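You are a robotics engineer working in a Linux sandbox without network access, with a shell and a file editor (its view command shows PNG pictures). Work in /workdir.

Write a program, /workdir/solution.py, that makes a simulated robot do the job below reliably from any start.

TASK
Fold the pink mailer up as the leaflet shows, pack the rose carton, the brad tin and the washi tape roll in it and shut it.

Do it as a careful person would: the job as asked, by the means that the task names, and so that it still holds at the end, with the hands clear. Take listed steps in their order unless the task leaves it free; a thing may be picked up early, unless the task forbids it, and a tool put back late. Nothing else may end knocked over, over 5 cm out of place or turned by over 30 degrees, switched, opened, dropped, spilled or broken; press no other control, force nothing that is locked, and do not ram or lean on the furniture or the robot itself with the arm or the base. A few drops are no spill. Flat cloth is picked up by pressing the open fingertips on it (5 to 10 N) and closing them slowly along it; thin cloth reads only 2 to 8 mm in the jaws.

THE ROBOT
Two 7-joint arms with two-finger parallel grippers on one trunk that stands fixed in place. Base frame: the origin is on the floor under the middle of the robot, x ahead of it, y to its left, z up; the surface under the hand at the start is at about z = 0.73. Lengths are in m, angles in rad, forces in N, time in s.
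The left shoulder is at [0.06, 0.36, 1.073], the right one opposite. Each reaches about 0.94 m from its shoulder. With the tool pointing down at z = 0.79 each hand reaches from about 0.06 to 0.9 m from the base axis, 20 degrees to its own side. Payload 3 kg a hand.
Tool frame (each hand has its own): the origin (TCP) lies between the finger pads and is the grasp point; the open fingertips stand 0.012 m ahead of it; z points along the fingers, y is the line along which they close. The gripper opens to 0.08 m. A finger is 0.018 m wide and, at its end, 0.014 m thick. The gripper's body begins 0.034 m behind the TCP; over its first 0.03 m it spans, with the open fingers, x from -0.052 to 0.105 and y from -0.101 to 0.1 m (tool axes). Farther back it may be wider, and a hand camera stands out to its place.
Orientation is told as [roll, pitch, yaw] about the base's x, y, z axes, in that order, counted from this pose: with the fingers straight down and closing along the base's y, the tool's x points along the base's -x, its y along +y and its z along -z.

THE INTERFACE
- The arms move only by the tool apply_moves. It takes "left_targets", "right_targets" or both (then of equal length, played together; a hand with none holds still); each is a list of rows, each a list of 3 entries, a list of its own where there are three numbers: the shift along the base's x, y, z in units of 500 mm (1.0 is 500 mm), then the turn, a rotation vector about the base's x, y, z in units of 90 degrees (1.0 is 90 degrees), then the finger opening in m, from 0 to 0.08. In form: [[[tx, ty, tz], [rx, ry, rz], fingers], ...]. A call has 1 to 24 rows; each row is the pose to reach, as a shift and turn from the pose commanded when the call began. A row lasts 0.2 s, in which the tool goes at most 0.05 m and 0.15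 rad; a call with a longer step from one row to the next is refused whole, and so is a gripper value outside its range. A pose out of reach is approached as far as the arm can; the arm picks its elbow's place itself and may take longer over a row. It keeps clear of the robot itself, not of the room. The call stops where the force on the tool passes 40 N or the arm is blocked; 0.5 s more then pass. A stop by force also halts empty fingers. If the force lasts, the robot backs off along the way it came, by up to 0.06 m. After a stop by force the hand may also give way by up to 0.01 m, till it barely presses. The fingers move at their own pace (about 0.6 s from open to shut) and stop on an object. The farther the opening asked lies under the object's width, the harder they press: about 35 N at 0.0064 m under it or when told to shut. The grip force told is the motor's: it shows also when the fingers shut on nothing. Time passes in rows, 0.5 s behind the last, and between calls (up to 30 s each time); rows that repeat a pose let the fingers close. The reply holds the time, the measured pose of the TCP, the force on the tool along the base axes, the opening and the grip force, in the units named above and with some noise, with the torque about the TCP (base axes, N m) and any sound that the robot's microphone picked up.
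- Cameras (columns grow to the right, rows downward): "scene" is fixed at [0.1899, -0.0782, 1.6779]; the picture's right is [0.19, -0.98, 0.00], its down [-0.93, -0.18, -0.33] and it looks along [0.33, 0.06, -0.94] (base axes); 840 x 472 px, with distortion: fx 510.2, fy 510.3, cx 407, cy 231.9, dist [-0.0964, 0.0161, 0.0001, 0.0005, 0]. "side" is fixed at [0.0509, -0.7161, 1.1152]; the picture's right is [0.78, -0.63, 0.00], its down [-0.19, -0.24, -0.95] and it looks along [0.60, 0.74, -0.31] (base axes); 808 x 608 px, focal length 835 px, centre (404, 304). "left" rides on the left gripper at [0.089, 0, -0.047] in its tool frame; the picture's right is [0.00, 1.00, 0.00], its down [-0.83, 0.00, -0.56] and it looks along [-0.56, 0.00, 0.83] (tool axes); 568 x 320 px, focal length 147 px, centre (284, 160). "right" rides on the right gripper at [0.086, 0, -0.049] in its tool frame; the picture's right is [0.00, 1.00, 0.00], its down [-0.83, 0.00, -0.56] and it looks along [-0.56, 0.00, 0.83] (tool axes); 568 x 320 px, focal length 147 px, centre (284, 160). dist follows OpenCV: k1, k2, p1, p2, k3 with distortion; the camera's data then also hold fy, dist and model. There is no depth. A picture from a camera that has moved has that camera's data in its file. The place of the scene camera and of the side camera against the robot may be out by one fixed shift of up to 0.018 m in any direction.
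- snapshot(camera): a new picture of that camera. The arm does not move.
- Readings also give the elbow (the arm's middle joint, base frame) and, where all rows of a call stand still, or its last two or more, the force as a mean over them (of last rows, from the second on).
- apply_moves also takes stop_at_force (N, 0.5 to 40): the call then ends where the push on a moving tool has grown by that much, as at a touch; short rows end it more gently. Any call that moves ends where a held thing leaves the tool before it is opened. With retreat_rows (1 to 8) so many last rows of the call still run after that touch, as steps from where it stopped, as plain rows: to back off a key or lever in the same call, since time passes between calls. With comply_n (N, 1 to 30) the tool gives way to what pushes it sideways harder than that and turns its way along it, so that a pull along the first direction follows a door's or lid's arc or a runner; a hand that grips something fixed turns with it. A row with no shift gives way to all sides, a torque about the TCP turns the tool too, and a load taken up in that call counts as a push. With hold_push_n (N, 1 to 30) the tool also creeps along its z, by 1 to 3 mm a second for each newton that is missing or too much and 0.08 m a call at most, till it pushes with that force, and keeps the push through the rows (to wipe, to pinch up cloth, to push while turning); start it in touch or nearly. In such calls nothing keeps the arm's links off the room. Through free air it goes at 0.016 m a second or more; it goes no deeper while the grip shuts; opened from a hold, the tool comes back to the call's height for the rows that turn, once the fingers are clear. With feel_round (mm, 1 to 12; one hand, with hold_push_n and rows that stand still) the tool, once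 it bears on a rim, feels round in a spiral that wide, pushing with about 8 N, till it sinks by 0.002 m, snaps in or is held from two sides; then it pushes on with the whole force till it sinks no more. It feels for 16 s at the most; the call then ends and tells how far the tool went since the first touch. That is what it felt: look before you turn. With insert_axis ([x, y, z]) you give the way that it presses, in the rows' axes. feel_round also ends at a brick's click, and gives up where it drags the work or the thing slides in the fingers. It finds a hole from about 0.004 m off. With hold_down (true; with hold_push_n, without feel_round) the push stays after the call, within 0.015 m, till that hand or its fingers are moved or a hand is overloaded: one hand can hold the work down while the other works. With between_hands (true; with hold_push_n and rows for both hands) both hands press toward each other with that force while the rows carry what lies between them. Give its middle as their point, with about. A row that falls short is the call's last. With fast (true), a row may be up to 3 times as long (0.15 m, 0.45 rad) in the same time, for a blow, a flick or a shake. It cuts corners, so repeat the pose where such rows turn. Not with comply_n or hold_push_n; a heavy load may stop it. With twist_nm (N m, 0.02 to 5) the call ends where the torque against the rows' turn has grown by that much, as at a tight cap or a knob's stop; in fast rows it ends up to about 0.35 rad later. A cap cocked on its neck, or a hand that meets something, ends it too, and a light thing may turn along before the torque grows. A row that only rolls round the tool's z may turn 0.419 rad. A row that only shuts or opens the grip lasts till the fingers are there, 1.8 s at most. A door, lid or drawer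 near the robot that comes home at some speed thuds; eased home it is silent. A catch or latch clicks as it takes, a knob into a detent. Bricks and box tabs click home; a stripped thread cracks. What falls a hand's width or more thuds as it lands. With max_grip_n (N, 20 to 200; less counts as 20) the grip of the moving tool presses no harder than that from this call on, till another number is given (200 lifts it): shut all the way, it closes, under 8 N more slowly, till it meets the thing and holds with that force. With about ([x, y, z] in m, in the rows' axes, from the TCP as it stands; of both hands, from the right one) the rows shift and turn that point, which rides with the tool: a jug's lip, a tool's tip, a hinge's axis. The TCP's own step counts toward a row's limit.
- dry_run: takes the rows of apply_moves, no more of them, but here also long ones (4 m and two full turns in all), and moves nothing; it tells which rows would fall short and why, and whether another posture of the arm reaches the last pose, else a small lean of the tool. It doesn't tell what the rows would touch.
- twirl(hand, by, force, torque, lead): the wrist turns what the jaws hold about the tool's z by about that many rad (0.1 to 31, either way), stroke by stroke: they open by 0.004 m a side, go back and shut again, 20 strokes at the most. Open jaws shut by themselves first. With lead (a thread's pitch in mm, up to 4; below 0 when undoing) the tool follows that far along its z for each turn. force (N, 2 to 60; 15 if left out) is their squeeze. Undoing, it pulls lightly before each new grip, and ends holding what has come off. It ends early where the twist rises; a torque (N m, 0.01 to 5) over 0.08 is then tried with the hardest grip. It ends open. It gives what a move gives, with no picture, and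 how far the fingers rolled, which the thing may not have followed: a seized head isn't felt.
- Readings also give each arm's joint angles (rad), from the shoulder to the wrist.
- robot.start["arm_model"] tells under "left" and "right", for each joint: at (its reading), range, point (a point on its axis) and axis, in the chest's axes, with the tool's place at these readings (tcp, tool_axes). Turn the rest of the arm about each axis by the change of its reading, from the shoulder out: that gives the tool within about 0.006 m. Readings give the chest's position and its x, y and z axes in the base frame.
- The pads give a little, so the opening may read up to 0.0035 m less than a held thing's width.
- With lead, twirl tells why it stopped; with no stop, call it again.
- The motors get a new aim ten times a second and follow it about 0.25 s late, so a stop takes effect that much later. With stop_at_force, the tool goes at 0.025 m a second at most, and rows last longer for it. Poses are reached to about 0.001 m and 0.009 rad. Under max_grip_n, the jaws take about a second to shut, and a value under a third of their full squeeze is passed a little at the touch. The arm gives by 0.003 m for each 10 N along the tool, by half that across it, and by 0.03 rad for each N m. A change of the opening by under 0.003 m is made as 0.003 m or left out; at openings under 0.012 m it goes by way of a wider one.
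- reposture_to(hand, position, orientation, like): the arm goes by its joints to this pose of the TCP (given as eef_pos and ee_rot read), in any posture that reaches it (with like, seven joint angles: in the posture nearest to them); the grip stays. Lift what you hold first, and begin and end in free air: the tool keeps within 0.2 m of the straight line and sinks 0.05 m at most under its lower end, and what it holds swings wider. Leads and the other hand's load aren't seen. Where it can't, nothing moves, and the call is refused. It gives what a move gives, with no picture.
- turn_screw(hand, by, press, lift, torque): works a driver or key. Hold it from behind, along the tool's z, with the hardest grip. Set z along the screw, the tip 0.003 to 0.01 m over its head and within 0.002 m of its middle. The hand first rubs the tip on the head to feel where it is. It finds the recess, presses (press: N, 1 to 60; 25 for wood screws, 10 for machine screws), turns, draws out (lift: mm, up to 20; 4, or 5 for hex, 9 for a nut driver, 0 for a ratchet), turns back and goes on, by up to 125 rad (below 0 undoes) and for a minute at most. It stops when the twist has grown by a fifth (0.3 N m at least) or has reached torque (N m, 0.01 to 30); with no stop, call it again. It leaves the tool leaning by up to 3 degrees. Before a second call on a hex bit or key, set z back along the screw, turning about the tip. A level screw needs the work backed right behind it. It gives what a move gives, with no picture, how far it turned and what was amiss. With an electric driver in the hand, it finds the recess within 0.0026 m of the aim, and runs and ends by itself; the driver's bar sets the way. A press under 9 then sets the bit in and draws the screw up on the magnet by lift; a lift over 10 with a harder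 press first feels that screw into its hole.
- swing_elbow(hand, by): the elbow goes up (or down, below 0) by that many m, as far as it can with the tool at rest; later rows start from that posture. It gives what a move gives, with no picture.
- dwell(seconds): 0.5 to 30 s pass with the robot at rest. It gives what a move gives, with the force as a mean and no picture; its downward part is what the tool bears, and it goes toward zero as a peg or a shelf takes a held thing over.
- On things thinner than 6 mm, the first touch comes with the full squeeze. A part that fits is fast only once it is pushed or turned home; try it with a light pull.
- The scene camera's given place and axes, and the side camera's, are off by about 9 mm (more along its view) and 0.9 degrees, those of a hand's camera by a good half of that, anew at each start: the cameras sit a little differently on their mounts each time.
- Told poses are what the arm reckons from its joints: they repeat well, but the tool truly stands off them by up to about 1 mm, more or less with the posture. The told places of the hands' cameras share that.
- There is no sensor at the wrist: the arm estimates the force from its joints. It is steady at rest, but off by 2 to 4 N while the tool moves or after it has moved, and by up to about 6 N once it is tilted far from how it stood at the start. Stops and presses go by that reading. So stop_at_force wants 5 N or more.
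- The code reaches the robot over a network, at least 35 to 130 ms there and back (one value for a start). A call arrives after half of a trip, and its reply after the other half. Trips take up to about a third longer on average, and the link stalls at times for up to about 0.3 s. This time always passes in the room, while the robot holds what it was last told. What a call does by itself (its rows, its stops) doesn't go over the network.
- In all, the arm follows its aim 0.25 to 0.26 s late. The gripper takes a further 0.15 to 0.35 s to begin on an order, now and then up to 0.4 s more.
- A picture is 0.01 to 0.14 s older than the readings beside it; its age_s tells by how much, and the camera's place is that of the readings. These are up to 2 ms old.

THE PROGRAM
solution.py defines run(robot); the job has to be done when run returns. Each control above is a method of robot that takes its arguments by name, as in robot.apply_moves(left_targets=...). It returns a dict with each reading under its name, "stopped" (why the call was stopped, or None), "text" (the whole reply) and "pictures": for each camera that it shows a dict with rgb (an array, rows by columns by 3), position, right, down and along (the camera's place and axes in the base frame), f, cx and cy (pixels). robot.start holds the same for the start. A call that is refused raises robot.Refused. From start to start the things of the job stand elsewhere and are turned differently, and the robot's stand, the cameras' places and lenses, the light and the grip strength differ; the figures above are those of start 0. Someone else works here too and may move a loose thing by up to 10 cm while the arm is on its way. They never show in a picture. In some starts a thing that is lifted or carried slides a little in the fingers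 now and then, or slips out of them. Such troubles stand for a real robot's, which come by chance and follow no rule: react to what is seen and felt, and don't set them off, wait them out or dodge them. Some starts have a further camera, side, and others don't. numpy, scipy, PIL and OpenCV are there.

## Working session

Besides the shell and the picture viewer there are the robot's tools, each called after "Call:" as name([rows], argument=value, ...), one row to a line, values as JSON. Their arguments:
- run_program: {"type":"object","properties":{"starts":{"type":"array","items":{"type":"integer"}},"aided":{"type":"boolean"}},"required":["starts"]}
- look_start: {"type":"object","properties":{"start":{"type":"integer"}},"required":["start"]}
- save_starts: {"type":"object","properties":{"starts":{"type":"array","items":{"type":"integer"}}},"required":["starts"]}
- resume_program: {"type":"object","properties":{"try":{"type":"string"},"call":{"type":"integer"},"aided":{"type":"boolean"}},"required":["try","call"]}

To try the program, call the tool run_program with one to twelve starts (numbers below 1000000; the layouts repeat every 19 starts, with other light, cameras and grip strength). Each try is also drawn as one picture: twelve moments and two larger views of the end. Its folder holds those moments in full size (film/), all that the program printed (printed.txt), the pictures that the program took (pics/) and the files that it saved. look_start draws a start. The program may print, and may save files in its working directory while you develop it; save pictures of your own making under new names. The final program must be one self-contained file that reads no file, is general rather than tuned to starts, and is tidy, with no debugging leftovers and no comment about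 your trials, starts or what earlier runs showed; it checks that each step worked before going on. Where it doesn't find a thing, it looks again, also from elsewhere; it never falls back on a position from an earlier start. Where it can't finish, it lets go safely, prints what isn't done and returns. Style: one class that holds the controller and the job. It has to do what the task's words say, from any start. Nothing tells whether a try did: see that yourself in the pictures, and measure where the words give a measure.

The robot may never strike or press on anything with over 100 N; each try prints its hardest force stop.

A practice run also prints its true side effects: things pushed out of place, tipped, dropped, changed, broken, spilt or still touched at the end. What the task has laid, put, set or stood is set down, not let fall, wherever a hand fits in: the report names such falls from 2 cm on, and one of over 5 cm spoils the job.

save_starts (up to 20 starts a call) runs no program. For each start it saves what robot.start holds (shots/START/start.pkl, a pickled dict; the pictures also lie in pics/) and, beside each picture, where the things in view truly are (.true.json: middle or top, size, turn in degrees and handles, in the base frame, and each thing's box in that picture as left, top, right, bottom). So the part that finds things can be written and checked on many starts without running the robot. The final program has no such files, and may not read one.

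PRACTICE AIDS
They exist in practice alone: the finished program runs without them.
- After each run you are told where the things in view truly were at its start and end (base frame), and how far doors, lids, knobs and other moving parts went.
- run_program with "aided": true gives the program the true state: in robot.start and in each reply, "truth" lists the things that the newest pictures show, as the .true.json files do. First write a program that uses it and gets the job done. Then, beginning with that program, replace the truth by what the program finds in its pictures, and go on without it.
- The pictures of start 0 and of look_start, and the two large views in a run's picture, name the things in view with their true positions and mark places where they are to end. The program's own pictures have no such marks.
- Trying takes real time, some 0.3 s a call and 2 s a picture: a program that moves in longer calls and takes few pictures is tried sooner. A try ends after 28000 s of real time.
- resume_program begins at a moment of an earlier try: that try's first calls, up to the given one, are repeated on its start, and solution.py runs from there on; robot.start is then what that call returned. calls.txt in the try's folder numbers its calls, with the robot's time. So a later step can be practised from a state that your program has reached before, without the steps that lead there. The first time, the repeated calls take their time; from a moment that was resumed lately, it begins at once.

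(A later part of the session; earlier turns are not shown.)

```bash
cd /workdir; cat src/6_shut.py src/7_run.py; cat dev/hook.py dev/b.py
```

```text
    # ------------------------------------------------------------------ packing

    def in_box(self, place):
        return (rz(-self.box[2]) @ (vec(*place[:2], 0) - vec(*self.box[:2], 0)))[:2]

    def inside(self, place):
        return bool(np.all(np.abs(self.in_box(place)) < (66, 42)))

    def overlook(self, place, height, size):
        """Look for the things from nearly straight above a place."""
        eye = place[0], place[1] + .3 * height, height
        self.swing_to('left', touching(eye, rz(-90) @ DOWN, (89, 0, -47), 80), 35)
        self.spot_things(place, size)

    def find_thing(self, name):
        """Look for a thing on the board, in the mailer and all round it, unless it has been seen lately."""
        offsets = (0, 0), (0, 190), (130, 300), (-90, 300), (0, 430), (-110, 60), (0, -120)
        for place in ([] if self.board is None else [self.board]) + [self.box[:2] + offset for offset in offsets]:
            if name not in self.things:
                self.overlook(place, 300, 400)
        if name not in self.things:
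            raise RuntimeError(f'the {name} was not found')

    def grasp_frame(self, name):
        """A frame at a thing, with its X along the line on which the fingers have room to come down and close."""
        def room(turn):
            fingers = [place[:2] + (rz(self.box[2] + turn) @ vec(way, 0, 0))[:2] for way in (-38, 38)]
            others = [other[:2] for key, other in self.things.items() if key != name]
            return min(5, *[np.linalg.norm(finger - other) - 38 for finger in fingers for other in others],
                       *[(np.abs(self.in_box(finger)) - (97, 67)).max() for finger in fingers])

        place = self.things[name]
        if name == 'rose carton':
            return vec(*place[:2], self.box[2] + wrap(place[2] + 135 - self.box[2], 180) - 45)
        return vec(*place[:2], self.box[2] + (0 if self.inside(place) else max((0, -45, 45, -80, -100), key=room)))

    def holding(self, name, place, floor, opening=0):
        """The pose in which the hand holds a thing that stands at this place and height."""
        offset, tilt = STOWING[name]['grip']
        return touching((place[0], place[1] + offset, floor + 11.5), rx(tilt) @ rz(90) @ DOWN, (0, 0, 12), opening)

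    def pick_up(self, name):
        """Take a thing lightly by its upper half, and tell the pose in which it was taken."""
        def above(height, room=18):
            pose = self.holding(name, (0, 0), self.things[name][3] + height, THINGS[name][1] + room)
            return self.world(pose, box=self.grasp_frame(name))

        within = self.inside(self.things[name])
        self.swing_to('left', above(90), 25)
        for _ in range(0 if within else 4):
            hover, expected = above(55), self.things.pop(name)
            self.move({'left': [hover]})
            self.spot_things(expected, 280)
            if name not in self.things:
                raise RuntimeError(f'the {name} is no longer where it was')
            if np.linalg.norm(above(55)[0] - hover[0]) < 15:
                break
        near, grasp = (above(height, 8 if within else 18) for height in (50 if within else 16, 0))
        del self.things[name]
        self.move({'left': [near]}, step=25)
        if self.lower('left', grasp) > 3:
            raise RuntimeError(f'the fingers did not get down beside the {name}')
        self.move({'left': jaws(grasp, 0, 0)}, max_grip_n=20)
        if abs(self.measured('left')[2] - THINGS[name][1]) > 6:
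            raise RuntimeError(f'the jaws did not close on the {name}')
        return jaws(grasp, 0)[0]

    def set_down(self, name, grasp):
        """Carry the thing low to the box, lift it over the wall into the free part, and slide it to its place."""
        over, goal = STOWING[name]['over'], STOWING[name]['goal']
        if self.in_box(grasp[0])[0] < -160:
            self.move({'left': [shifted(grasp, z=28), self.world(self.holding(name, (-150, over[1]), 34))]}, step=25)
        self.lift('left', 100 - self.aim['left'][0][2], step=25)
        self.go('left', [self.holding(name, over, 78)], step=25)
        self.look()
        self.go('left', [self.holding(name, over, floor) for floor in (78, 32)], step=20)
        high = self.lower('left', self.world(self.holding(name, over, 5)))
        if high > 9 or self.measured('left')[2] < 30:
            raise RuntimeError(f'the {name} did not get down into the box')
        self.go('left', [self.holding(name, place, high + floor) for place, floor in ((over, 5.5), (goal, 5), (goal, 3.7))],
                step=4)

    def pack(self, name):
        """Put a thing into the box, and see that it is there."""
        def release(room):
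            self.laden = False
            loose = jaws(self.aim['left'], THINGS[name][1] + room)[0]
            self.move({'left': [loose] * 3 + [shifted(loose, z=85)]}, step=20)

        self.find_thing(name)
        if self.packed(name):
            return
        grasp = self.pick_up(name)
        self.laden = True
        try:
            self.set_down(name, grasp)
        except RuntimeError:
            if self.measured('left')[2] > 30:
                self.lift('left', 100 - self.aim['left'][0][2], step=25)
                self.move({'left': [shifted(grasp, z=100 - grasp[0][2]), shifted(grasp, z=12)]}, step=25)
                self.lower('left', grasp)
                release(8)
            raise
        release(4)
        if name == 'rose carton':
            self.go('left', [self.holding(name, (22, 26), floor) for floor in (50, 3.5)], step=20)
            self.go('left', [self.holding(name, (-4.5, 26), 3.5)], step=5)
            self.go('left', [self.holding(name, (6, 26), floor) for floor in (3.5, 90)], step=30)
        self.move({'left': [self.aim['left']]}, max_grip_n=200)
        self.overlook(self.box, 230, 200)

    def packed(self, name):
        """Whether a thing was seen in the box, at its place or where no grip could bring it nearer."""
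        if name not in self.things or not self.inside(self.things[name]):
            return False
        place = self.in_box(self.things[name])
        return abs(place[0]) > 26 or name != 'rose carton' and np.linalg.norm(place - STOWING[name]['goal']) < 9

    # ------------------------------------------------------------------ shutting

    @staticmethod
    def on_lid(angle, pose):
        """A pose given from the middle of the lid's crease, with y along the lid and z off its inner face."""
        axes, shift = panel_frames({'back': 90.5, 'lid': angle - .5})['lid']
        return axes @ (pose[0] + vec(0, 104.4, CARD / 2)) + shift, axes @ pose[1], pose[2]

    def fold_flaps(self):
        """Crease the tuck so that it stays springy, and squeeze both wings flat so that they stay square."""
        def by_wing(angle, opening=0):
            return vec(72, 0, 0) + ry(-angle) @ vec(31, 62, 0), ry(-angle) @ rz(-58) @ rx(90), opening

        def by_tuck(angle, opening=0):
            return vec(20, 99.6, 0) + rx(angle) @ vec(0, 38, 0), rx(angle + 90), opening

        def over_wing(x, z, opening):
            return touching((x, 62, z), rz(-66) @ rx(90), (-8.7, opening / 2, 11.7), opening)

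        def at_edge(angle, gap=0):
            return over_wing(73.5 + 42 * cos(angle) + gap, 42 * sin(angle) - interp(angle, (47, 90), (5, 10)), 46)

        def go(side, lid, poses, **options):
            self.go(SIDES[side], [self.on_lid(lid, pose) for pose in poses], side, **options)

        def together(paths, **options):
            self.move({SIDES[side]: [self.world(self.on_lid(*pair), side) for pair in path]
                       for side, path in paths.items()}, **options)

        def take_wing(side, lid):
            grip = self.on_lid(lid, by_wing(wings[side], 50))
            self.swing_to(SIDES[side], self.world(drawn_back(grip, 70), side), 25)
            self.go(SIDES[side], [grip], side, step=20)
            self.pinch(SIDES[side], grip, side)

        def crease_tuck(side):
            go(-side, -15, [by_wing(wings[-side])])
            self.swing_to(SIDES[side], self.world(self.on_lid(-15, drawn_back(by_tuck(0, 40), 60)), side))
            go(side, -15, [by_tuck(0, 40)], step=20)
            self.pinch(SIDES[side], self.on_lid(-15, by_tuck(0, 40)), side)
            bends = [(interp(a, (0, 84), (-15, -40)), a) for a in sweep(0, 84, 8) + [70, 56, 42]]
            together({-side: [(lid, by_wing(wings[-side])) for lid, _ in bends],
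                      side: [(lid, by_tuck(a)) for lid, a in bends]})
            self.folds['tuck'], clear = 38, drawn_back(by_tuck(42, 25), 40)
            go(side, bends[-1][0], jaws(by_tuck(42), 15, 25, 25) + [clear, shifted(clear, x=100)], step=25)

        def flatten_wing(side):
            name, first = f'{SIDES[side]} wing', 35 if wings[side] < 75 else 88
            if wings[side] < 75:
                go(side, -35, [by_wing(a) for a in sweep(wings[side], 75, 9) + [62, 49, 36]] + jaws(by_wing(36), 15, 25, 25)
                   + [drawn_back(by_wing(36, 25), 36), at_edge(35, 22)], step=20)
                self.folds[name] = 35
            else:
                self.swing_to(SIDES[side], self.world(self.on_lid(-35, at_edge(first, 70)), side))
                go(side, -35, [at_edge(first, 22)], step=20)
            go(side, -35, [at_edge(first, 3)] + [at_edge(a) for a in [first] + sweep(first, 94, 7)], step=8)
            squeeze = (62, 30, 40), (54, 26, 32), (46, 20, 24), (42, 14, 17), (42, 8, 10)
            go(side, -35, [over_wing(*place) for place in squeeze] + jaws(over_wing(42, 6.5, 8), 0, 0, 0), step=5)
            if self.measured(SIDES[side])[2] < 4.3 or self.measured(SIDES[-side])[2] < 1.5:
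                raise RuntimeError(f'the {name} is not squeezed against the lid')
            self.folds[name] = 97

        wings = {side: self.folds[f'{hand} wing'] * (self.folds[f'{hand} wing'] > 12) for side, hand in SIDES.items()}
        keeper = -1 if wings[-1] < 75 else 1
        take_wing(keeper, max(self.folds['lid'], -40))
        if self.folds['tuck'] < 20:
            crease_tuck(-keeper)
        go(keeper, -35, [by_wing(wings[keeper])])
        if wings[-keeper] < 75:
            take_wing(-keeper, -35)
        flatten_wing(-keeper)
        flatten_wing(keeper)
        away = [(-35, over_wing(42, opening - 3, opening)) for opening in (20, 30, 42, 56)]
        away += [(-35, over_wing(100, 53, 56)), (-35, over_wing(160, 53, 56))]
        together(dict.fromkeys(SIDES, away), step=14)
        self.folds['lid'] = -35
        self.stand_back(*HANDS)
        self.look('lid', 'tuck', 'left wing', 'right wing')

    def shut_lid(self):
        """With the box pinned, swing the lid over, pinch the tuck in behind the front wall and press the lid home."""
        def pin(height, x=79):
            return touching((x, -17, height), ry(78) @ DOWN, (-8.7, 0, 11.7), 38)

        def shoving(lid, along=0, gap=0, x=-45):
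            axes = rx(90 + interp(lid, (-32, 0, 46), (-8, -38, -86)))
            return self.on_lid(lid, touching((x, along + interp(lid, (-32, 0), (94, 84)), -1.5 - gap), axes, (0, 14, 12), 0))

        def astride(lid, opening, slant, along=68):
            return self.on_lid(lid, touching((-45, along, -1.5), rx(90 + slant), (0, -opening / 2, 12), opening))

        def wedging(lid, tuck):
            span = vec(31.6 + 29 * cos(tuck) + 1.5 * sin(tuck), 29 * sin(tuck) - 1.5 * cos(tuck) + 1.5)
            return astride(lid, np.hypot(*span), -np.degrees(np.arctan2(*span)))

        lid = self.folds['lid']
        self.swing_to('right', self.world(shoving(lid, 8, 10, 170)))
        self.swing_to('left', self.world(pin(110, 140), -1), 40)
        self.look()
        self.pin_down('left', pin(56), 15, -1)
        self.go('right', [shoving(lid, 8, 10), shoving(lid, 0, 8)], step=30)
        self.go('right', [shoving(angle) for angle in [lid] + sweep(lid, 46, 5.3)])
        self.go('right', [astride(46, 0, -92, 70), astride(46, 30, -94, 69), astride(46, 58, -92), astride(46, 60, -82),
                          wedging(46, 36)])
        self.go('right', [wedging(interp(tuck, (38, 116), (46, 54)), tuck) for tuck in [38] + sweep(38, 116, 5)])
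        self.go('right', [wedging(angle, interp(angle, (65, 70), (116, 108))) for angle in sweep(54, 70, 1.8)])
        self.go('right', [astride(71, 44, -44), astride(72, 50, -56), astride(74, 50, -72), astride(75, 50, -84)])
        self.go('left', [pin(58)], -1, step=4)
        self.go('left', [pin(62, 110)], -1, step=10)
        self.go('right', [astride(76, 48, -96), astride(78, 30, -98), astride(80, 12, -96), astride(84, 12, -93),
                          shifted(astride(90, 12, -90), z=4)])
        self.press_down('right', self.force('right')[2] + 14, 20, step=2)
        self.lid_home = self.measured('right')[0][2] - self.world(astride(90, 12, -90))[0][2] < 2.5
        self.let_up('right')
        self.go('left', [pin(130, 160)], -1)
        self.folds.update({'lid': 90, 'tuck': 89})
        self.stand_back(*HANDS)
        self.look('lid')

    # ------------------------------------------------------------------ the job

    def let_go(self):
        """Take the load off both hands, open them and draw them away from the mailer."""
        last = self.pressing or (self.holder and SIDES[-self.holder])
        self.holder, self.pressing, self.laden = None, None, False
        self.relax(*HANDS)
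        for hand in sorted(HANDS, key=lambda hand: hand == last):
            pose = drawn_back(self.aim[hand], 3)[:2] + (min(self.measured(hand)[2] + 36, 80),)
            with suppress(RuntimeError):
                self.move({hand: [pose] * 4 + [drawn_back(pose, 50)]}, step=10, leeway=100, max_grip_n=200)

    def recover(self):
        self.let_go()
        self.stand_back(*HANDS)
        creased = {name for name, angle in self.folds.items() if abs(angle) > 3} | {'front', 'back', 'lid'}
        self.look(*(name for name in self.folds if name in creased and not self.fixed(name)), stray=32)

    def ensure(self, what, done, step, *arguments):
        """Repeat a step till the cameras show that it is done."""
        upset = False
        for _ in range(ATTEMPTS):
            try:
                if upset:
                    self.recover()
                    upset = False
                if not done():
                    step(*arguments)
                if done():
                    return
            except RuntimeError as trouble:
                print(f'{what}: {trouble}')
                upset = True
        raise RuntimeError(f'could not {what}')

    def bent(self, least, *names):
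        return lambda: all(self.folds[name] > least for name in names)

    def fold_box(self):
        self.ensure('turn the blank', self.blank_in_place, self.turn_blank)
        self.ensure('raise the front wall', self.bent(60, 'front'), self.raise_front)
        self.ensure('raise the back wall', self.bent(60, 'back'), self.raise_back)
        for side in (1, -1):
            ears = f'{SIDES[side]} front ear', f'{SIDES[side]} back ear'
            self.ensure(f'fold the {SIDES[side]} ears in', self.bent(55, *ears), self.fold_ears, side)
        for side in (-1, 1):
            self.ensure(f'raise the {SIDES[side]} wall', self.bent(30, f'{SIDES[side]} outer'), self.raise_side, side)
        for side in (1, -1):
            self.ensure(f'roll the {SIDES[side]} wall in', lambda: self.latched(side), self.roll_side_in, side)

    def fill_box(self):
        self.hold_front(-1)
        self.carry(self.free_spot((480, -60), 70, 185, 200, 260, nearest=465))
        self.stand_back(self.release_front())
        for name in THINGS:
            self.ensure(f'pack the {name}', lambda: self.packed(name), self.pack, name)

    def shut_box(self):
        self.ensure('fold the flaps', self.bent(80, 'left wing', 'right wing'), self.fold_flaps)
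        self.ensure('shut the lid', lambda: self.lid_home and self.folds['lid'] > 76, self.shut_lid)

    def run(self):
        try:
            self.find_blank()
            self.fold_box()
            self.fill_box()
            self.shut_box()
        except RuntimeError as trouble:
            print(f'Not done: {trouble}')
            self.let_go()
        else:
            print('The mailer is folded, packed and shut.')


def run(robot):
    MailerPacker(robot).run()


# ====================================================================== DEV HOOK (not in the final program)
import pickle, time, base64, traceback, zlib
np.set_printoptions(precision=1, suppress=True, linewidth=220)
TN = {'front': 'front wall', 'back': 'back wall', 'lid': 'lid', 'tuck': 'tuck flap'}
for _h in HANDS:
    TN.update({f'{_h} front ear': f'{_h} front ear', f'{_h} back ear': f'{_h} back ear', f'{_h} wing': f'{_h} lid wing',
               f'{_h} outer': f'{_h} outer wall', f'{_h} top': f'{_h} wall top', f'{_h} inner': f'{_h} inner wall'})
import builtins
_LOG = open('log.txt', 'w', buffering=1)
def print(*a): builtins.print(*a, file=_LOG)
def short(n): return ''.join(w[0].upper() for w in n.split()[:-1]) + n.split()[-1][:3]
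def pack_shot(shot):
    d = dict(shot); d['rgb'] = cv2.imencode('.png', shot['rgb'])[1].tobytes(); return d
class Proxy:
    def __init__(s, r): s.r, s.n, s.start, s.Refused, s.T, s.t, s.peak = r, 0, r.start, r.Refused, {}, 0, 0
    def __getattr__(s, name):
        def call(**k):
            s.n += 1
            rep = getattr(s.r, name)(**k)
            if name == 'snapshot':
                s.shot = rep['pictures'][k['camera']]; t = rep.get('truth') or []
                if isinstance(t, dict): t = [x for v in t.values() for x in (v.get('things', []) if isinstance(v, dict) else v if isinstance(v, list) else [])]
                s.T.update({x['name']: x for x in t})
            else:
                s.t = rep.get('clock', s.t)
                where = ' '.join('%s:%d' % (f.name, f.lineno) for f in traceback.extract_stack()[-6:-1] if f.name not in ('move', 'go', 'ensure', 'run', 'call', 'lift'))
                if rep['stopped']: print('   #%d STOP %s [%s]' % (s.n, rep['stopped'][:150], where))
                if 'heard' in rep['text']: print('   #%d %s' % (s.n, rep['text'][rep['text'].index('heard'):][:50].split('\n')[0]))
                f = [np.linalg.norm(rep[h + '_ft_force']) for h in HANDS]
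                if DEV.get('heights') and min(rep[h + '_eef_pos'][2] for h in HANDS) < .747: print('   #%d z' % s.n, [round(rep[h + '_eef_pos'][2] * 1000 - 742, 1) for h in HANDS], [np.round(rep[h + '_ft_force']).tolist() for h in HANDS])
                if DEV.get('trace') and any(t in where for t in DEV['trace'].split(',')): print('   #%d' % s.n, where.split()[-1], ' '.join('%s z%.1f o%.1f g%.0f %s' % (h[0], rep[h + '_eef_pos'][2] * 1000 - 730, rep[h + '_opening'] * 1000, rep[h + '_grasp_force'], np.round(rep[h + '_ft_force']).astype(int)) for h in HANDS))
                for h in HANDS:
                    q = np.array(rep[h + '_joint angles']); lim = np.array(s.start['arm_model'][h]['range']) if 'arm_model' in s.start else None
                    m = np.minimum(q - lim[:, 0], lim[:, 1] - q) if lim is not None else [9]
                    if min(m) < .12: print('   #%d LIMIT %s j%d %.2f [%s]' % (s.n, h, np.argmin(m) + 1, min(m), where))
                if max(f) > 26 or 'hold_push_n' in k: print('   #%d force %s [%s]' % (s.n, np.round(f), where))
            return rep
        return call
class Dev(MailerPacker):
    def __init__(s, robot):
        p = Proxy(robot)
        if DEV.get('state'):
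            eye = (robot.start.get('pictures') or {}).get('scene'); extra = 0
            if eye is None: eye = robot.snapshot(camera='scene')['pictures']['scene']; extra = 1
            st = pickle.loads(zlib.decompress(base64.b64decode(min(DEV['state'], key=lambda k: np.linalg.norm(np.subtract(k[0], eye['position'])))[1]))); p.n = st.pop('call') + extra; s.skip = st.pop('what')
            if st['obstacles'] is not None:
                b, c, _ = st['obstacles']; st['obstacles'] = b, c + np.dstack([*np.meshgrid(5. * np.arange(b.shape[1]), 5. * np.arange(b.shape[0])), np.zeros(b.shape)])
            s.clicked = s.laden = s.lid_home = False; s.locked = set(); s.curled = set(); s.things = {}; s.__dict__.update(st); s.robot = p; s.pattern, s.rim = s.sample_pattern()
        else: super().__init__(p); s.skip = None
        s.shots = []
    def picture(s, camera):
        v = super().picture(camera); s.shots.append((camera, pack_shot(s.robot.shot), v['hands'])); v['shot'] = s.shots[-1]; return v
    def truth(s, extra=('scene',)):
        if not DEV.get('aided'): return None
        for c in extra: s.robot.snapshot(camera=c)
        T = s.robot.T; b = T.get('pink mailer')
        box = None if b is None else vec(b['centre'][0] * 1000, b['centre'][1] * 1000, s.box[2] + wrap(b['yaw'] - s.box[2]) if s.box is not None else b['yaw'])
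        return dict(box=box, tilt=b and b['tilt'], folds={k: T['pink mailer ' + n]['now'] for k, n in TN.items() if 'pink mailer ' + n in T},
                    things={n: vec(T[n]['centre'][0] * 1000, T[n]['centre'][1] * 1000, T[n]['yaw'], T[n]['centre'][2] * 1000 - 730, T[n]['tilt']) for n in THINGS if n in T})
    def dump(s, kind, **d): pickle.dump(dict(d, mounts=s.mounts, call=s.robot.n), open('%s_%04d.pkl' % (kind, s.robot.n), 'wb'))
    def peek(s, tag, *cams):
        s.robot.T = {}; t = s.truth(cams or ('scene', 'left', 'right'))
        if t: print('   peek', tag, '#%d' % s.robot.n, t['box'] - s.box, t['tilt'], ' '.join('%s %.*f' % (short(k), 1 if DEV.get('fine') else 0, v) for k, v in t['folds'].items() if abs(v) > 2 and re.search(DEV.get('only', ''), short(k))), s.force('left').round(), s.force('right').round(),
                    *(['%s z%.1f o%.1f g%.0f' % (h[0], s.measured(h)[0][2], s.measured(h)[2], s.reading[h + '_grasp_force']) for h in HANDS] if DEV.get('fine') else []))
    def look(s, *loose, **k):
        s.robot.T = {}; s.shots = []; before = s.box.copy(), dict(s.folds); err = None; t0 = time.process_time()
        try: super().look(*loose, **k)
        except RuntimeError as e: err = e
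        dt = time.process_time() - t0; t = s.truth(); caller = traceback.extract_stack()[-2].name
        s.dump('look', shots=s.shots, before=before, after=(s.box.copy(), dict(s.folds)), loose=loose, kw=k, truth=t, caller=caller)
        line = '  #%d t=%.0f %s %.1fs q=%.2f %s' % (s.robot.n, s.robot.t, caller, dt, s.quality, 'FAILED' if err else '')
        if t and t['box'] is not None:
            d = s.box - t['box']; bad = {n: s.folds[n] - v for n, v in t['folds'].items() if abs(s.folds[n] - v) > 4}
            print(line, t['box'], 'tilt %d' % t['tilt'] if t['tilt'] else '', 'moved', t['box'] - before[0], 'err', d, '|', ' '.join('%s %.0f' % (short(n), t['folds'][n]) for n in (loose if len(loose) < 9 else t['folds']) if n in t['folds']), '|', ' '.join('%s %.0f%+.0f' % (short(n), t['folds'][n], e) for n, e in bad.items()))
            if DEV.get('override') and (err or np.abs(d).max() > 3 or any(abs(e) > 7 for e in bad.values())):
                print('     OVERRIDE'); err = None; s.folds.update(t['folds'])
                if np.abs(d).max() > 2: s.box = t['box']
        else: print(line, s.box, 'moved', s.box - before[0], ' '.join('%s %.0f' % (short(n), s.folds[n]) for n in loose))
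        if err: raise err
    def go(s, *a, **k):
        super().go(*a, **k); f = traceback.extract_stack()[-2]
        if f.name in DEV.get('peek', '').split(','): s.peek('%s:%d' % (f.name, f.lineno))
    def fit_model(s, *a, **k): s.quality = super().fit_model(*a, **k); return s.quality
    def find_blank(s):
        if s.skip: return
        s.quality = 0; t0 = time.process_time()
        try: super().find_blank()
        finally:
            t = s.truth(); s.dump('find', shots=s.shots, box=s.box, truth=t)
            print('found', s.box, 'q=%.2f' % s.quality, '%.0fs' % (time.process_time() - t0), t and t['box'], {k: v.round(1).tolist() for k, v in s.mounts.items()}, s.board)
    def spot_things(s, middle, size):
        old = dict(s.things); s.shots = []; super().spot_things(middle, size); s.robot.T = {}; t = s.truth(('left', 'scene'))
        f = {n: v for n, v in s.things.items() if old.get(n) is not v}
        s.dump('spot', shots=s.shots, middle=middle, size=size, found=f, truth=t, box=s.box)
        near = {n: v for n, v in (t['things'] if t else {}).items() if np.abs(v[:2] - middle[:2]).max() < size / 2 - 20}
        def err(n, v):
            e = v - t['things'][n][:4] + vec(0, 0, 0, THINGS[n][2] / 2); e[2] = wrap(e[2], 180) * ('carton' in n); return e.round(1).tolist()
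        print('  #%d spot %d' % (s.robot.n, size), ' '.join('%s %s%s' % (n.split()[-1], 'err%s' % err(n, v) if t and n in t['things'] else v.round().tolist(), ' in%s' % s.in_box(v).round() if s.inside(v) else '') for n, v in f.items()), *(['MISSING', [n for n in near if n not in f]] if set(near) - set(f) else []))
    def ensure(s, what, done, step, *a):
        if s.skip and what != s.skip: return
        s.skip = None
        st = {k: v for k, v in s.__dict__.items() if k not in ('robot', 'pattern', 'rim', 'shots', 'skip')}
        st['reading'] = {k: v for k, v in st['reading'].items() if k not in ('pictures', 'truth')}
        pickle.dump(dict(st, call=s.robot.n, what=what), open('state_%04d_%s.pkl' % (s.robot.n, what.replace(' ', '_')), 'wb'))
        if DEV.get('until') == what: raise SystemExit
        print('== #%d t=%.0f %s' % (s.robot.n, s.robot.t, what)); super().ensure(what, done, step, *a)
    def recover(s):
        s.peek('trouble')
        if DEV.get('norecover'): raise SystemExit
        super().recover()
def run(robot):
    try: Dev(robot).run()
    except SystemExit: print('dev end')
    except Exception: print(traceback.format_exc())
    builtins.print(open('log.txt').read().split('\n')[-2][:150])
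"""python3 dev/b.py [final | aided override norecover until=... state=GLOB[,GLOB] extra=FILE]"""
import sys, glob, base64, pickle, zlib, json, os
import numpy as np
src=''.join(open(f).read()+('\n' if i<6 else '') for i,f in enumerate(sorted(glob.glob('/workdir/src/[1-7]*.py'))))
src=src.replace('\n\n\n\nclass','\n\n\nclass').replace('\n\n\n    # ---','\n\n    # ---')
if sys.argv[1:]!=['final']:
    D={}
    for a in sys.argv[1:]:
        k,_,v=a.partition('='); D[k]=v or True
    if 'state' in D:
        S=[]
        for g in D['state'].split(','):
            for f in sorted(glob.glob('/workdir/runs/'+g)):
                st=pickle.load(open(f,'rb')); d=os.path.dirname(f); n=d.split('start')[-1]
                if st.get('obstacles') is not None and len(st['obstacles'])==2: st['obstacles']=(st['obstacles'][0],st['obstacles'][1][0,0],0)
                key=json.load(open(sorted(glob.glob('/workdir/runs/*_start%s/pics/*_scene.json'%n))[0]))['position']
                print('resume at',f[14:]); S.append((key,base64.b64encode(zlib.compress(pickle.dumps(st))).decode()))
        D['state']=S
    src+='\n\nDEV = %r\n'%D+open('/workdir/dev/hook.py').read()
    if 'extra' in D: src+='\n'+open('/workdir/'+D['extra']).read()
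open('/workdir/solution.py','w').write(src)
compile(src,'solution.py','exec')
```

```bash
cd /workdir; ls runs | grep -E '^06[56]'; cat dev/l.py dev/off.py dev/sub.py; cut -c1-230 runs/066_start21/log.txt | grep -v '^   #[0-9]* \(seat\|flatten\|square\|shut_lid\|pin_down\|creep\|press\)' | head -120
```

```text
065_start10
065_start11
065_start14
065_start16
065_start17
065_start4
065_start6
065_start7
065_start8
065_start9
066_start19
066_start20
066_start21
066_start23
066_start26
066_start27
066_start30
066_start31
066_start35
066_start37
"""python3 dev/l.py RUN [all]  -> notable lines of each start's log"""
import sys,glob,re
for d in sorted(glob.glob('/workdir/runs/%s*'%sys.argv[1]),key=lambda d:int(d.split('start')[-1])):
    L=open(d+'/log.txt').read().split('\n'); print('#####',d.split('/')[-1])
    pat=sys.argv[2] if len(sys.argv)>2 else None
    for i,l in enumerate(L):
        nxt=L[i+1] if i+1<len(L) else ''
        l=re.sub(r' \(the readings.*?(\[|$)',r' \1',l); l=re.sub(r'; the commanded pose.*?(\[|$)',r' \1',l); l=re.sub(' +',' ',l)
        if pat:
            if re.search(pat,l): print(l[:230])
        elif 'OVERRIDE' in nxt or 'FAILED' in l or ('STOP' in l and 'left the tool' not in l) or 'trouble' in l or (l and l[0] not in ' =f') or l.startswith('fold'): print(l[:230])
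"""offline helpers: load the program's code, replay saved pictures"""
import sys, glob, pickle, json, time, numpy as np
SRC=''.join(open(f).read() for f in sorted(glob.glob('/workdir/src/[1-7]*.py')))
exec(compile(SRC,'SOL','exec'))
np.set_printoptions(precision=1,suppress=True,linewidth=220)
ST=pickle.load(open('/workdir/shots/0/start.pkl','rb'))
class Stub:
    class Refused(Exception): pass
    def __init__(s,start=ST): s.start=start
    def snapshot(s,camera): return {'pictures':{camera:s.pics[camera]}}
class Off(MailerPacker):
    def __init__(s,start=ST): super().__init__(Stub(start)); s.hands=None
    def measured(s,h): return s.hands[h] if getattr(s,'hands',None) else super().measured(h)
    def load(s,rec):
        cam,shot,hands=rec; shot=dict(shot); shot['rgb']=cv2.imdecode(np.frombuffer(shot['rgb'],np.uint8),1)
        s.robot.pics={cam:shot}; s.hands=hands; v=MailerPacker.picture(s,cam); v['raw']=shot['rgb']; return v
def draw(j,view,scale=2,box=None,folds=None,reach=3):
    im=cv2.resize(np.clip(view.get('raw',view['rgb']),0,255).astype(np.uint8)[...,::-1],None,fx=scale,fy=scale,interpolation=cv2.INTER_CUBIC)
    m=cv2.resize(view['open'],None,fx=scale,fy=scale)<.5; im[m]=(im[m]*.6+[60,30,0]).astype(np.uint8)
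    P=j.placed_panels(j.box if box is None else box,j.folds if folds is None else folds); rim=j.match_rim(view,P,reach)
    if rim:
        for p,f,ok,w in zip(rim['pixel'],rim['found'],rim['matched'],rim['weight']):
            good=ok and np.linalg.norm(p-f)<1.2
            cv2.circle(im,tuple((((p+.5)*scale-.5)*4).astype(int)),4,(0,160,0) if good else (0,0,255) if not ok else (255,0,0),-1,cv2.LINE_AA,2)
    return im
def sub(f,a,b):
    import glob
    f=glob.glob('/workdir/src/%s*.py'%f)[0] if isinstance(f,int) else f
    s=open(f).read(); assert s.count(a)==1,(f,s.count(a),a); open(f,'w').write(s.replace(a,b))
found [392.7 -11.8 -97.1] q=0.94 1s [393. -12. -97.] {'left': [0.1, 5.1, -0.1, 0.4, 0.2, -0.1], 'right': [-4.2, -4.3, 9.9, -0.1, -0.3, 0.5], 'scene': [4.9, -2.2, 14.4, 0.8, -0.2, 0.3]} [478.5 258.5]
== #18 t=21 turn the blank
  #26 t=30 turn_blank 0.1s q=0.91  [393. -12. -97.]  moved [ 0.3 -0.2  0.1] err [-0.6 -0.3  0.1] |  | 
  #37 t=48 turn_blank 0.1s q=0.94  [ 424.  -36. -139.]  moved [ 0.1 -0.1 -0.5] err [ 0.2 -0.3  0.2] |  | 
  #45 t=54 turn_blank 0.1s q=0.92  [ 424.  -36. -139.]  moved [-0.2  0.3 -0.2] err [-0.1 -0.4  0.4] |  | 
  #56 t=74 turn_blank 0.2s q=0.94  [ 455.  -60. -180.]  moved [0. 0. 0.] err [-0.6 -0.4 -0.3] |  | 
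== #56 t=74 raise the front wall
  #63 t=82 raise_front 0.2s q=0.81  [ 455.  -60. -180.]  moved [0.6 0.4 0.3] err [-0.3  0.8 -0.3] | fro -0 | 
   #85 STOP stopped in row 3 (right hand): the force on the tool passed its limit at 40 N (the readings are from after the stop); the commanded pose is now the me [raise_front:907]
raise the front wall: stopped in row 3 (right hand): the force on the tool passed its limit at 40 N (the readings are from after the stop); the commanded pose is now the measured one
   peek trouble #88 [ 0.4 -0.8  0.3] 0  [-2. -0.  2.] [ 0. -1.  0.] l z15.2 o29.9 g0 r z17.4 o80.0 g0
  #98 t=120 recover 0.2s q=0.96  [ 455.  -62. -180.]  moved [ 0.4 -0.8  0.3] err [-0.  -0.4 -0.1] | fro 1 bac -0 lid 0 | 
  #105 t=128 raise_front 0.2s q=0.82  [ 455.  -62. -180.]  moved [0.  0.4 0.1] err [-0.1  1.  -0.1] | fro 1 | 
  #139 t=180 raise_front 0.2s q=0.94  [ 455.  -62. -180.]  moved [ 0.1 -0.   0.1] err [-0.  -0.5  0.2] | fro 76 | 
== #139 t=180 raise the back wall
  #146 t=187 raise_back 0.1s q=0.90  [ 455.  -62. -180.]  moved [ 0.   0.5 -0.2] err [-0.8 -1.5  0.2] |  | 
  #171 t=220 raise_back 0.1s q=0.89  [ 456.  -62. -180.]  moved [ 1.8 -0.5 -0.2] err [-1.5 -2.4  0.1] |  | 
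  #196 t=278 raise_back 0.2s q=0.88  [ 452.  -66. -178.]  moved [-2.5 -1.6  1.9] err [-0.3 -0.8  0. ] | bac 81 lid -40 | 
== #196 t=278 fold the right ears in
  #201 t=282 hold_front 0.1s q=0.79  [ 452.  -66. -178.]  moved [ 0.3  0.8 -0. ] err [-0.4  0.8  0.1] | fro 76 | 
  #209 t=293 carry 0.1s q=0.77  [495. -59. -90.]  moved [0. 1. 0.] err [-0.3 -0.8  0.1] |  | 
  #223 t=329 fold_ears 0.2s q=0.78  [495. -60. -90.]  moved [ 0.3 -0.2 -0.1] err [-0.7  0.   0.1] | RFear 87 RBear 84 bac 72 | 
== #223 t=329 fold the left ears in
  #232 t=340 hold_front 0.2s q=0.77  [495. -59. -90.]  moved [ 0.7  1.  -0.1] err [-1.1  0.9 -0.3] | fro 77 | 
  #240 t=348 carry 0.1s q=0.80  [ 495. -106.  -90.]  moved [ 0. -1.  0.] err [-0.5  1.3 -0.4] |  | 
  #254 t=383 fold_ears 0.2s q=0.80  [ 495. -106.  -90.]  moved [ 0.5 -1.3  0.4] err [-0.5  1.4 -0.1] | LFear 87 LBear 83 bac 72 | 
== #254 t=383 raise the left wall
  #260 t=386 carry 0.1s q=0.81  [ 496. -102.  -90.]  moved [ 1. -2.  0.] err [-0.7  2.  -0.3] |  | 
  #276 t=410 raise_side 0.2s q=0.77  [ 496. -102.  -90.]  moved [ 0.7 -2.   0.3] err [-1.   1.8 -0.2] | Lout 42 | Lout 42+7
== #276 t=410 raise the right wall
  #285 t=421 hold_front 0.1s q=0.85  [ 496. -101.  -90.]  moved [ 1.  -0.8  0.2] err [-0.9 -1.1  0.4] | fro 77 | 
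  #293 t=428 carry 0.1s q=0.86  [494. -60. -92.]  moved [-1.  0. -2.] err [ 0.3 -1.5  0.5] |  | 
  #309 t=451 raise_side 0.2s q=0.79  [495. -60. -92.]  moved [ 0.7  1.5 -0.5] err [-0.2 -2.4  0.6] | Rout 42 | Rout 42+7
== #309 t=451 roll the right wall in
  #314 t=453 carry 0.1s q=0.81  [494. -60. -92.]  moved [-0.8  2.4 -0.6] err [ 0.4 -1.8  0.4] |  | Rout 42+5
   peek roll_side_in:1100 #320 [ 0.6  1.8 -0.4] 0 fro 86.2 LFear 86.8 LBear 83.0 Lout 40.9 RFear 93.3 RBear 104.5 Rout 90.6 Rtop 70.5 Rinn 18.6 [-3.  1. 11.] [ 1. -4.  4.] l z44.5 o3.2 g36 r z52.7 o52.5 g0
   peek roll_side_in:1101 #324 [ 0.6  1.8 -0.4] 0 fro 86.3 bac 72.2 LFear 86.8 LBear 83.0 Lout 40.9 RFear 89.9 RBear 103.8 Rout 90.4 Rtop 71.1 Rinn 16.6 [-3.  1. 11.] [ 1. -1.  2.] l z44.5 o3.2 g36 r z51.9 o57.7 g1
   #325 move_holder:794 l z44.3 o2.9 g36 [-1 -1  1] r z51.8 o57.7 g1 [1 0 2]
   #326 move_holder:794 l z190.4 o29.9 g0 [-3  0  2] r z51.8 o57.7 g0 [ 2 -1  1]
   #327 swing_to:324 l z147.7 o29.9 g0 [-3  0  1] r z51.7 o57.7 g1 [ 1 -1  2]
   #328 swing_to:335 l z146.6 o78.0 g0 [-4 -1  3] r z51.7 o57.7 g1 [ 2 -1  2]
  #331 t=471 square_walls 0.1s q=0.74  [494. -59. -90.]  moved [-0.4  2.8  1.6] err [ 2.4 -1.5  0.9] | fro 82 bac 72 | RFear 90+5 RBear 102-7
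   peek square_walls:1046 #342 [-1.4  1.5 -0.9] 0 fro 91.5 LFear 92.9 LBear 90.7 Lout 35.9 RFear 89.5 RBear 89.5 Rout 89.9 Rtop 73.2 Rinn 15.2 [-4. -1. 17.] [ 2. -1.  1.] l z61.7 o40.0 g4 r z51.7 o57.7 g1
   #343 force [16.  2.] [roll_side_in:1105 square_walls:1047]
   #345 STOP stopped in row 7 (right hand): the held thing left the tool; the commanded pose is now the measured one [roll_side_in:1107]
   #346 STOP stopped in row 10 (right hand): the held thing left the tool; the commanded pose is now the measured one [roll_side_in:1107]
   peek roll_side_in:1107 #350 [-0.4  0.5 -0.9] 0 fro 89.0 LFear 87.1 LBear 86.4 Lout 35.9 RFear 89.5 RBear 89.5 Rout 89.7 Rtop 77.9 Rinn 102.5 [-5. -0. 17.] [1. 0. 2.] l z63.0 o46.4 g0 r z30.3 o9.6 g3
   #351 heard: click
  #372 t=519 roll_side_in 0.1s q=0.86  [495. -61. -90.]  moved [-1.4 -0.5 -0.9] err [ 0.3  0.5 -0.1] |  | 
== #372 t=519 roll the left wall in
  #377 t=523 hold_front 0.1s q=0.81  [495. -61. -90.]  moved [-0.3 -0.5  0.1] err [ 0.4  1.6 -0.1] | fro 89 | 
  #385 t=530 carry 1.0s q=0.66  [ 494. -102.  -90.] tilt 1 moved [-1. -2. -0.] err [-0.2  1.4  0.3] |  | 
   peek roll_side_in:1100 #391 [ 0.2 -1.4 -0.3] 0 fro 88.4 LFear 90.0 LBear 90.0 Lout 90.5 Ltop 79.0 Linn 10.7 RFear 89.4 RBear 89.4 Rout 89.4 Rtop 86.6 Rinn 92.6 [-2.  2.  7.] [1. 1. 9.] l z51.9 o52.2 g0 r z44.5 o2.9 g36
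   peek roll_side_in:1101 #395 [ 0.2 -1.4 -0.3] 0 fro 88.3 LFear 89.6 LBear 89.6 Lout 90.2 Ltop 78.5 Linn 8.4 RFear 89.4 RBear 89.4 Rout 89.4 Rtop 86.6 Rinn 92.6 [-0.  1.  5.] [1. 3. 9.] l z52.2 o57.7 g0 r z44.5 o2.9 g36
   #397 STOP stopped in row 13 (left hand): the held thing left the tool; the commanded pose is now the measured one [roll_side_in:1107]
   peek roll_side_in:1107 #401 [ 0.2 -0.4 -0.3] 0 fro 88.1 LFear 89.5 LBear 89.5 Lout 89.7 Ltop 75.9 Linn 103.4 RFear 89.4 RBear 89.4 Rout 89.4 Rtop 86.6 Rinn 92.6 [-2. -0.  0.] [-0.  1.  9.] l z30.1 o10.1 g0 r z44.3 o2.9 g36
   #402 heard: click
  #418 t=569 roll_side_in 1.1s q=0.63  [ 495. -101.  -90.] tilt 1 moved [ 1.2 -0.4 -0.3] err [-0.9  0.2 -0. ] |  | Ltop 82+8 Linn 98-8
  #423 t=573 carry 1.0s q=0.60  [480. -60. -90.] tilt 1 moved [0. 0. 0.] err [-0.3  0.4  0.3] |  | Ltop 82+8 Linn 98-8
== #426 t=580 pack the rose carton
  #431 spot 400 roll err[0.4, -0.6, -0.0, 0.0] carton err[-0.0, -0.7, 0.0, 0.5] tin err[-0.2, -0.7, -0.0, 0.0]
  #437 spot 280 tin err[1.2, -0.6, -0.0, 0.0] carton err[0.1, -1.9, 0.0, 0.5]
  #446 t=601 set_down 0.1s q=0.82  [480. -60. -90.]  moved [ 0.3 -0.4 -0.3] err [1.3 1.4 0.2] |  | Ltop 82+8 Linn 98-8
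  #459 spot 200 carton err[-0.1, -1.1, 0.0, 0.5] in[-37.  18.]
== #459 t=619 pack the brad tin
  #465 spot 280 tin err[-0.0, 0.0, -0.0, 0.0] MISSING ['washi tape roll']
  #474 t=635 set_down 0.1s q=0.81  [480. -60. -90.]  moved [-1.3 -1.4 -0.2] err [1.4 1.3 0.1] |  | Ltop 82+8 Linn 98-8
  #484 spot 200 carton err[0.3, -1.2, 0.0, 0.5] in[-37.  18.] tin err[1.0, 0.1, -0.0, 0.0] in[23. 26.]
== #484 t=648 pack the washi tape roll
  #490 spot 280 roll err[-0.3, 1.6, -0.0, 0.0]
  #499 t=666 set_down 0.1s q=0.82  [480. -60. -90.]  moved [-1.4 -1.3 -0.1] err [1.4 1.5 0. ] |  | Ltop 82+8 Linn 98-8
  #509 spot 200 carton err[-0.3, -1.1, 0.0, 0.5] in[-37.  17.] tin err[0.1, -0.0, -0.0, 0.0] in[24. 27.] roll err[-0.3, -0.5, -0.0, 0.0] in[  5. -14.]
== #509 t=679 fold the flaps
   peek go:1271 #517 [ 0.6 -2.5  2. ] 0 bac 90.6 lid -16.3 LFear 89.4 LBear 89.4 Lout 89.5 Ltop 81.6 Linn 97.6 Rtop 86.6 [-2. -1.  3.] [ 0. -2. -1.] l z113.8 o2.9 g36 r z200.1 o80.0 g0
   peek go:1271 #523 [ 1.6 -2.5  2. ] 0 bac 90.8 lid -16.4 LFear 89.4 LBear 89.4 Lout 89.5 Ltop 81.6 Linn 97.5 Rtop 86.6 [-2. -1.  4.] [ 1. -1.  0.] l z113.8 o2.9 g36 r z186.6 o40.0 g0
   peek go:1271 #529 [-0.4 -1.5 -0. ] 0 bac 90.8 lid -28.6 tuc 38.3 LFear 89.4 LBear 89.4 Lout 89.5 Ltop 81.6 Linn 97.5 Rtop 86.6 [-3. -3.  3.] [ 1.  0. -3.] l z109.2 o2.9 g35 r z217.6 o24.9 g0
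   peek go:1271 #533 [-0.4 -1.5 -0. ] 0 bac 90.8 lid -35.9 tuc 38.3 LFear 89.4 LBear 89.4 Lout 89.5 Ltop 81.6 Linn 97.5 Rtop 86.6 [-3.  0.  4.] [ 0.  0. -2.] l z105.0 o2.9 g36 r z217.6 o24.9 g0
   peek go:1271 #542 [ 0.6 -1.5 -0. ] 0 lid -35.6 tuc 38.2 LBear 89.4 Lout 89.5 Ltop 81.6 Linn 97.5 RBear 89.4 Rwin 34.4 Rout 89.5 Rtop 86.6 [-2.  0.  5.] [2. 3. 1.] l z105.2 o2.9 g36 r z100.5 o45.8 g0
   peek go:1271 #546 [ 0.6 -0.5 -0. ] 0 lid -35.5 tuc 38.2 LBear 89.4 Lout 89.5 Ltop 81.6 RBear 89.4 Rwin 96.5 Rout 89.5 Rtop 86.6 Rinn 92.6 [-1.  1.  4.] [ 1. -2. -1.] l z105.2 o2.9 g36 r z107.9 o45.8 g0
   peek go:1271 #550 [-1.4 -0.5 -1. ] 0 bac 90.5 lid -35.6 tuc 38.2 LBear 89.4 Ltop 81.6 RBear 89.4 Rwin 172.0 Rout 89.5 Rtop 86.6 Rinn 92.6 [-2.  0.  3.] [-1.  0.  2.] l z105.5 o2.9 g36 r z104.3 o5.8 g36
   peek go:1271 #555 [-0.4  0.5 -1. ] 1 bac 90.3 lid -35.9 tuc 38.2 LBear 89.4 Lwin 34.7 Ltop 81.6 RBear 89.4 Rwin 172.0 Rout 89.5 Rtop 86.6 Rinn 92.6 [-3. -0.  4.] [-0.  0.  1.] l z100.2 o45.8 g0 r z104.8 o5.8 g36
   peek go:1271 #559 [ 0.6  0.5 -2. ] 1 bac 90.2 lid -35.7 tuc 38.2 LBear 89.4 Lwin 94.7 Lout 89.5 Ltop 81.6 Linn 97.5 RBear 89.4 Rwin 172.0 Rtop 86.6 [-4.  1.  3.] [-0. -1.  1.] l z107.4 o45.8 g0 r z104.9 o5.8 g36
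   peek go:1271 #563 [-0.4 -0.5 -0. ] 0 bac 90.2 lid -36.0 tuc 38.2 LBear 89.4 Lwin 172.0 Ltop 81.6 Linn 97.5 RBear 89.4 Rwin 172.0 Rtop 86.6 Rinn 92.6 [-2.  2.  4.] [ 0. -3.  1.] l z102.9 o6.1 g27 r z104.2 o5.8 g36
  #572 t=760 fold_flaps 0.2s q=0.83  [478. -58. -91.]  moved [-3.4  0.5 -1. ] err [ 0.1 -0.4  0.6] | Lwin 94 Rwin 104 | Ltop 82+8 Linn 98-7
== #572 t=760 shut the lid
   #573 swing_to:324 l z200.1 o80.0 g0 [-3  1  2] r z129.1 o80.0 g0 [-1 -1  1]
   #574 swing_to:335 l z200.2 o80.0 g0 [-3  0  2] r z129.2 o0.0 g27 [-1  0  2]
   #575 swing_to:324 l z120.5 o80.0 g0 [-4  0  4] r z129.2 o0.0 g27 [-1  1  2]
   #576 swing_to:335 l z121.5 o37.7 g0 [-4  1  2] r z129.2 o0.0 g26 [-1  1  2]
  #579 t=770 shut_lid 0.1s q=0.80  [478. -58. -91.]  moved [-0.1  0.4 -0.6] err [-0.8  0.3  0.5] |  | Ltop 82+8 Linn 98-7
   #601 let_up:780 l z73.2 o37.7 g0 [-3  0  3] r z77.6 o12.2 g0 [ 2  0 -4]
   #603 stand_back:747 l z165.7 o37.7 g0 [-4  0  4] r z165.0 o12.2 g0 [ 0  0 -3]
   #604 swing_to:324 l z200.1 o37.7 g0 [-3  1  3] r z164.9 o12.2 g0 [ 1 -1 -2]
   #605 swing_to:335 l z200.0 o80.0 g0 [-4  1  1] r z164.9 o12.2 g0 [ 1 -1 -2]
   #606 swing_to:324 l z200.0 o80.0 g0 [-2  1  2] r z199.7 o12.2 g0 [1 1 0]
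   #607 swing_to:335 l z200.0 o80.0 g0 [-2  1  2] r z200.5 o80.0 g0 [ 0  0 -1]
  #610 t=816 shut_lid 0.1s q=0.74  [485. -57. -91.]  moved [ 7.8  0.7 -0.5] err [-0.8 -0.6  0.4] |  | Ltop 95-5 Linn 84+6
The mailer is folded, packed and shut.
```

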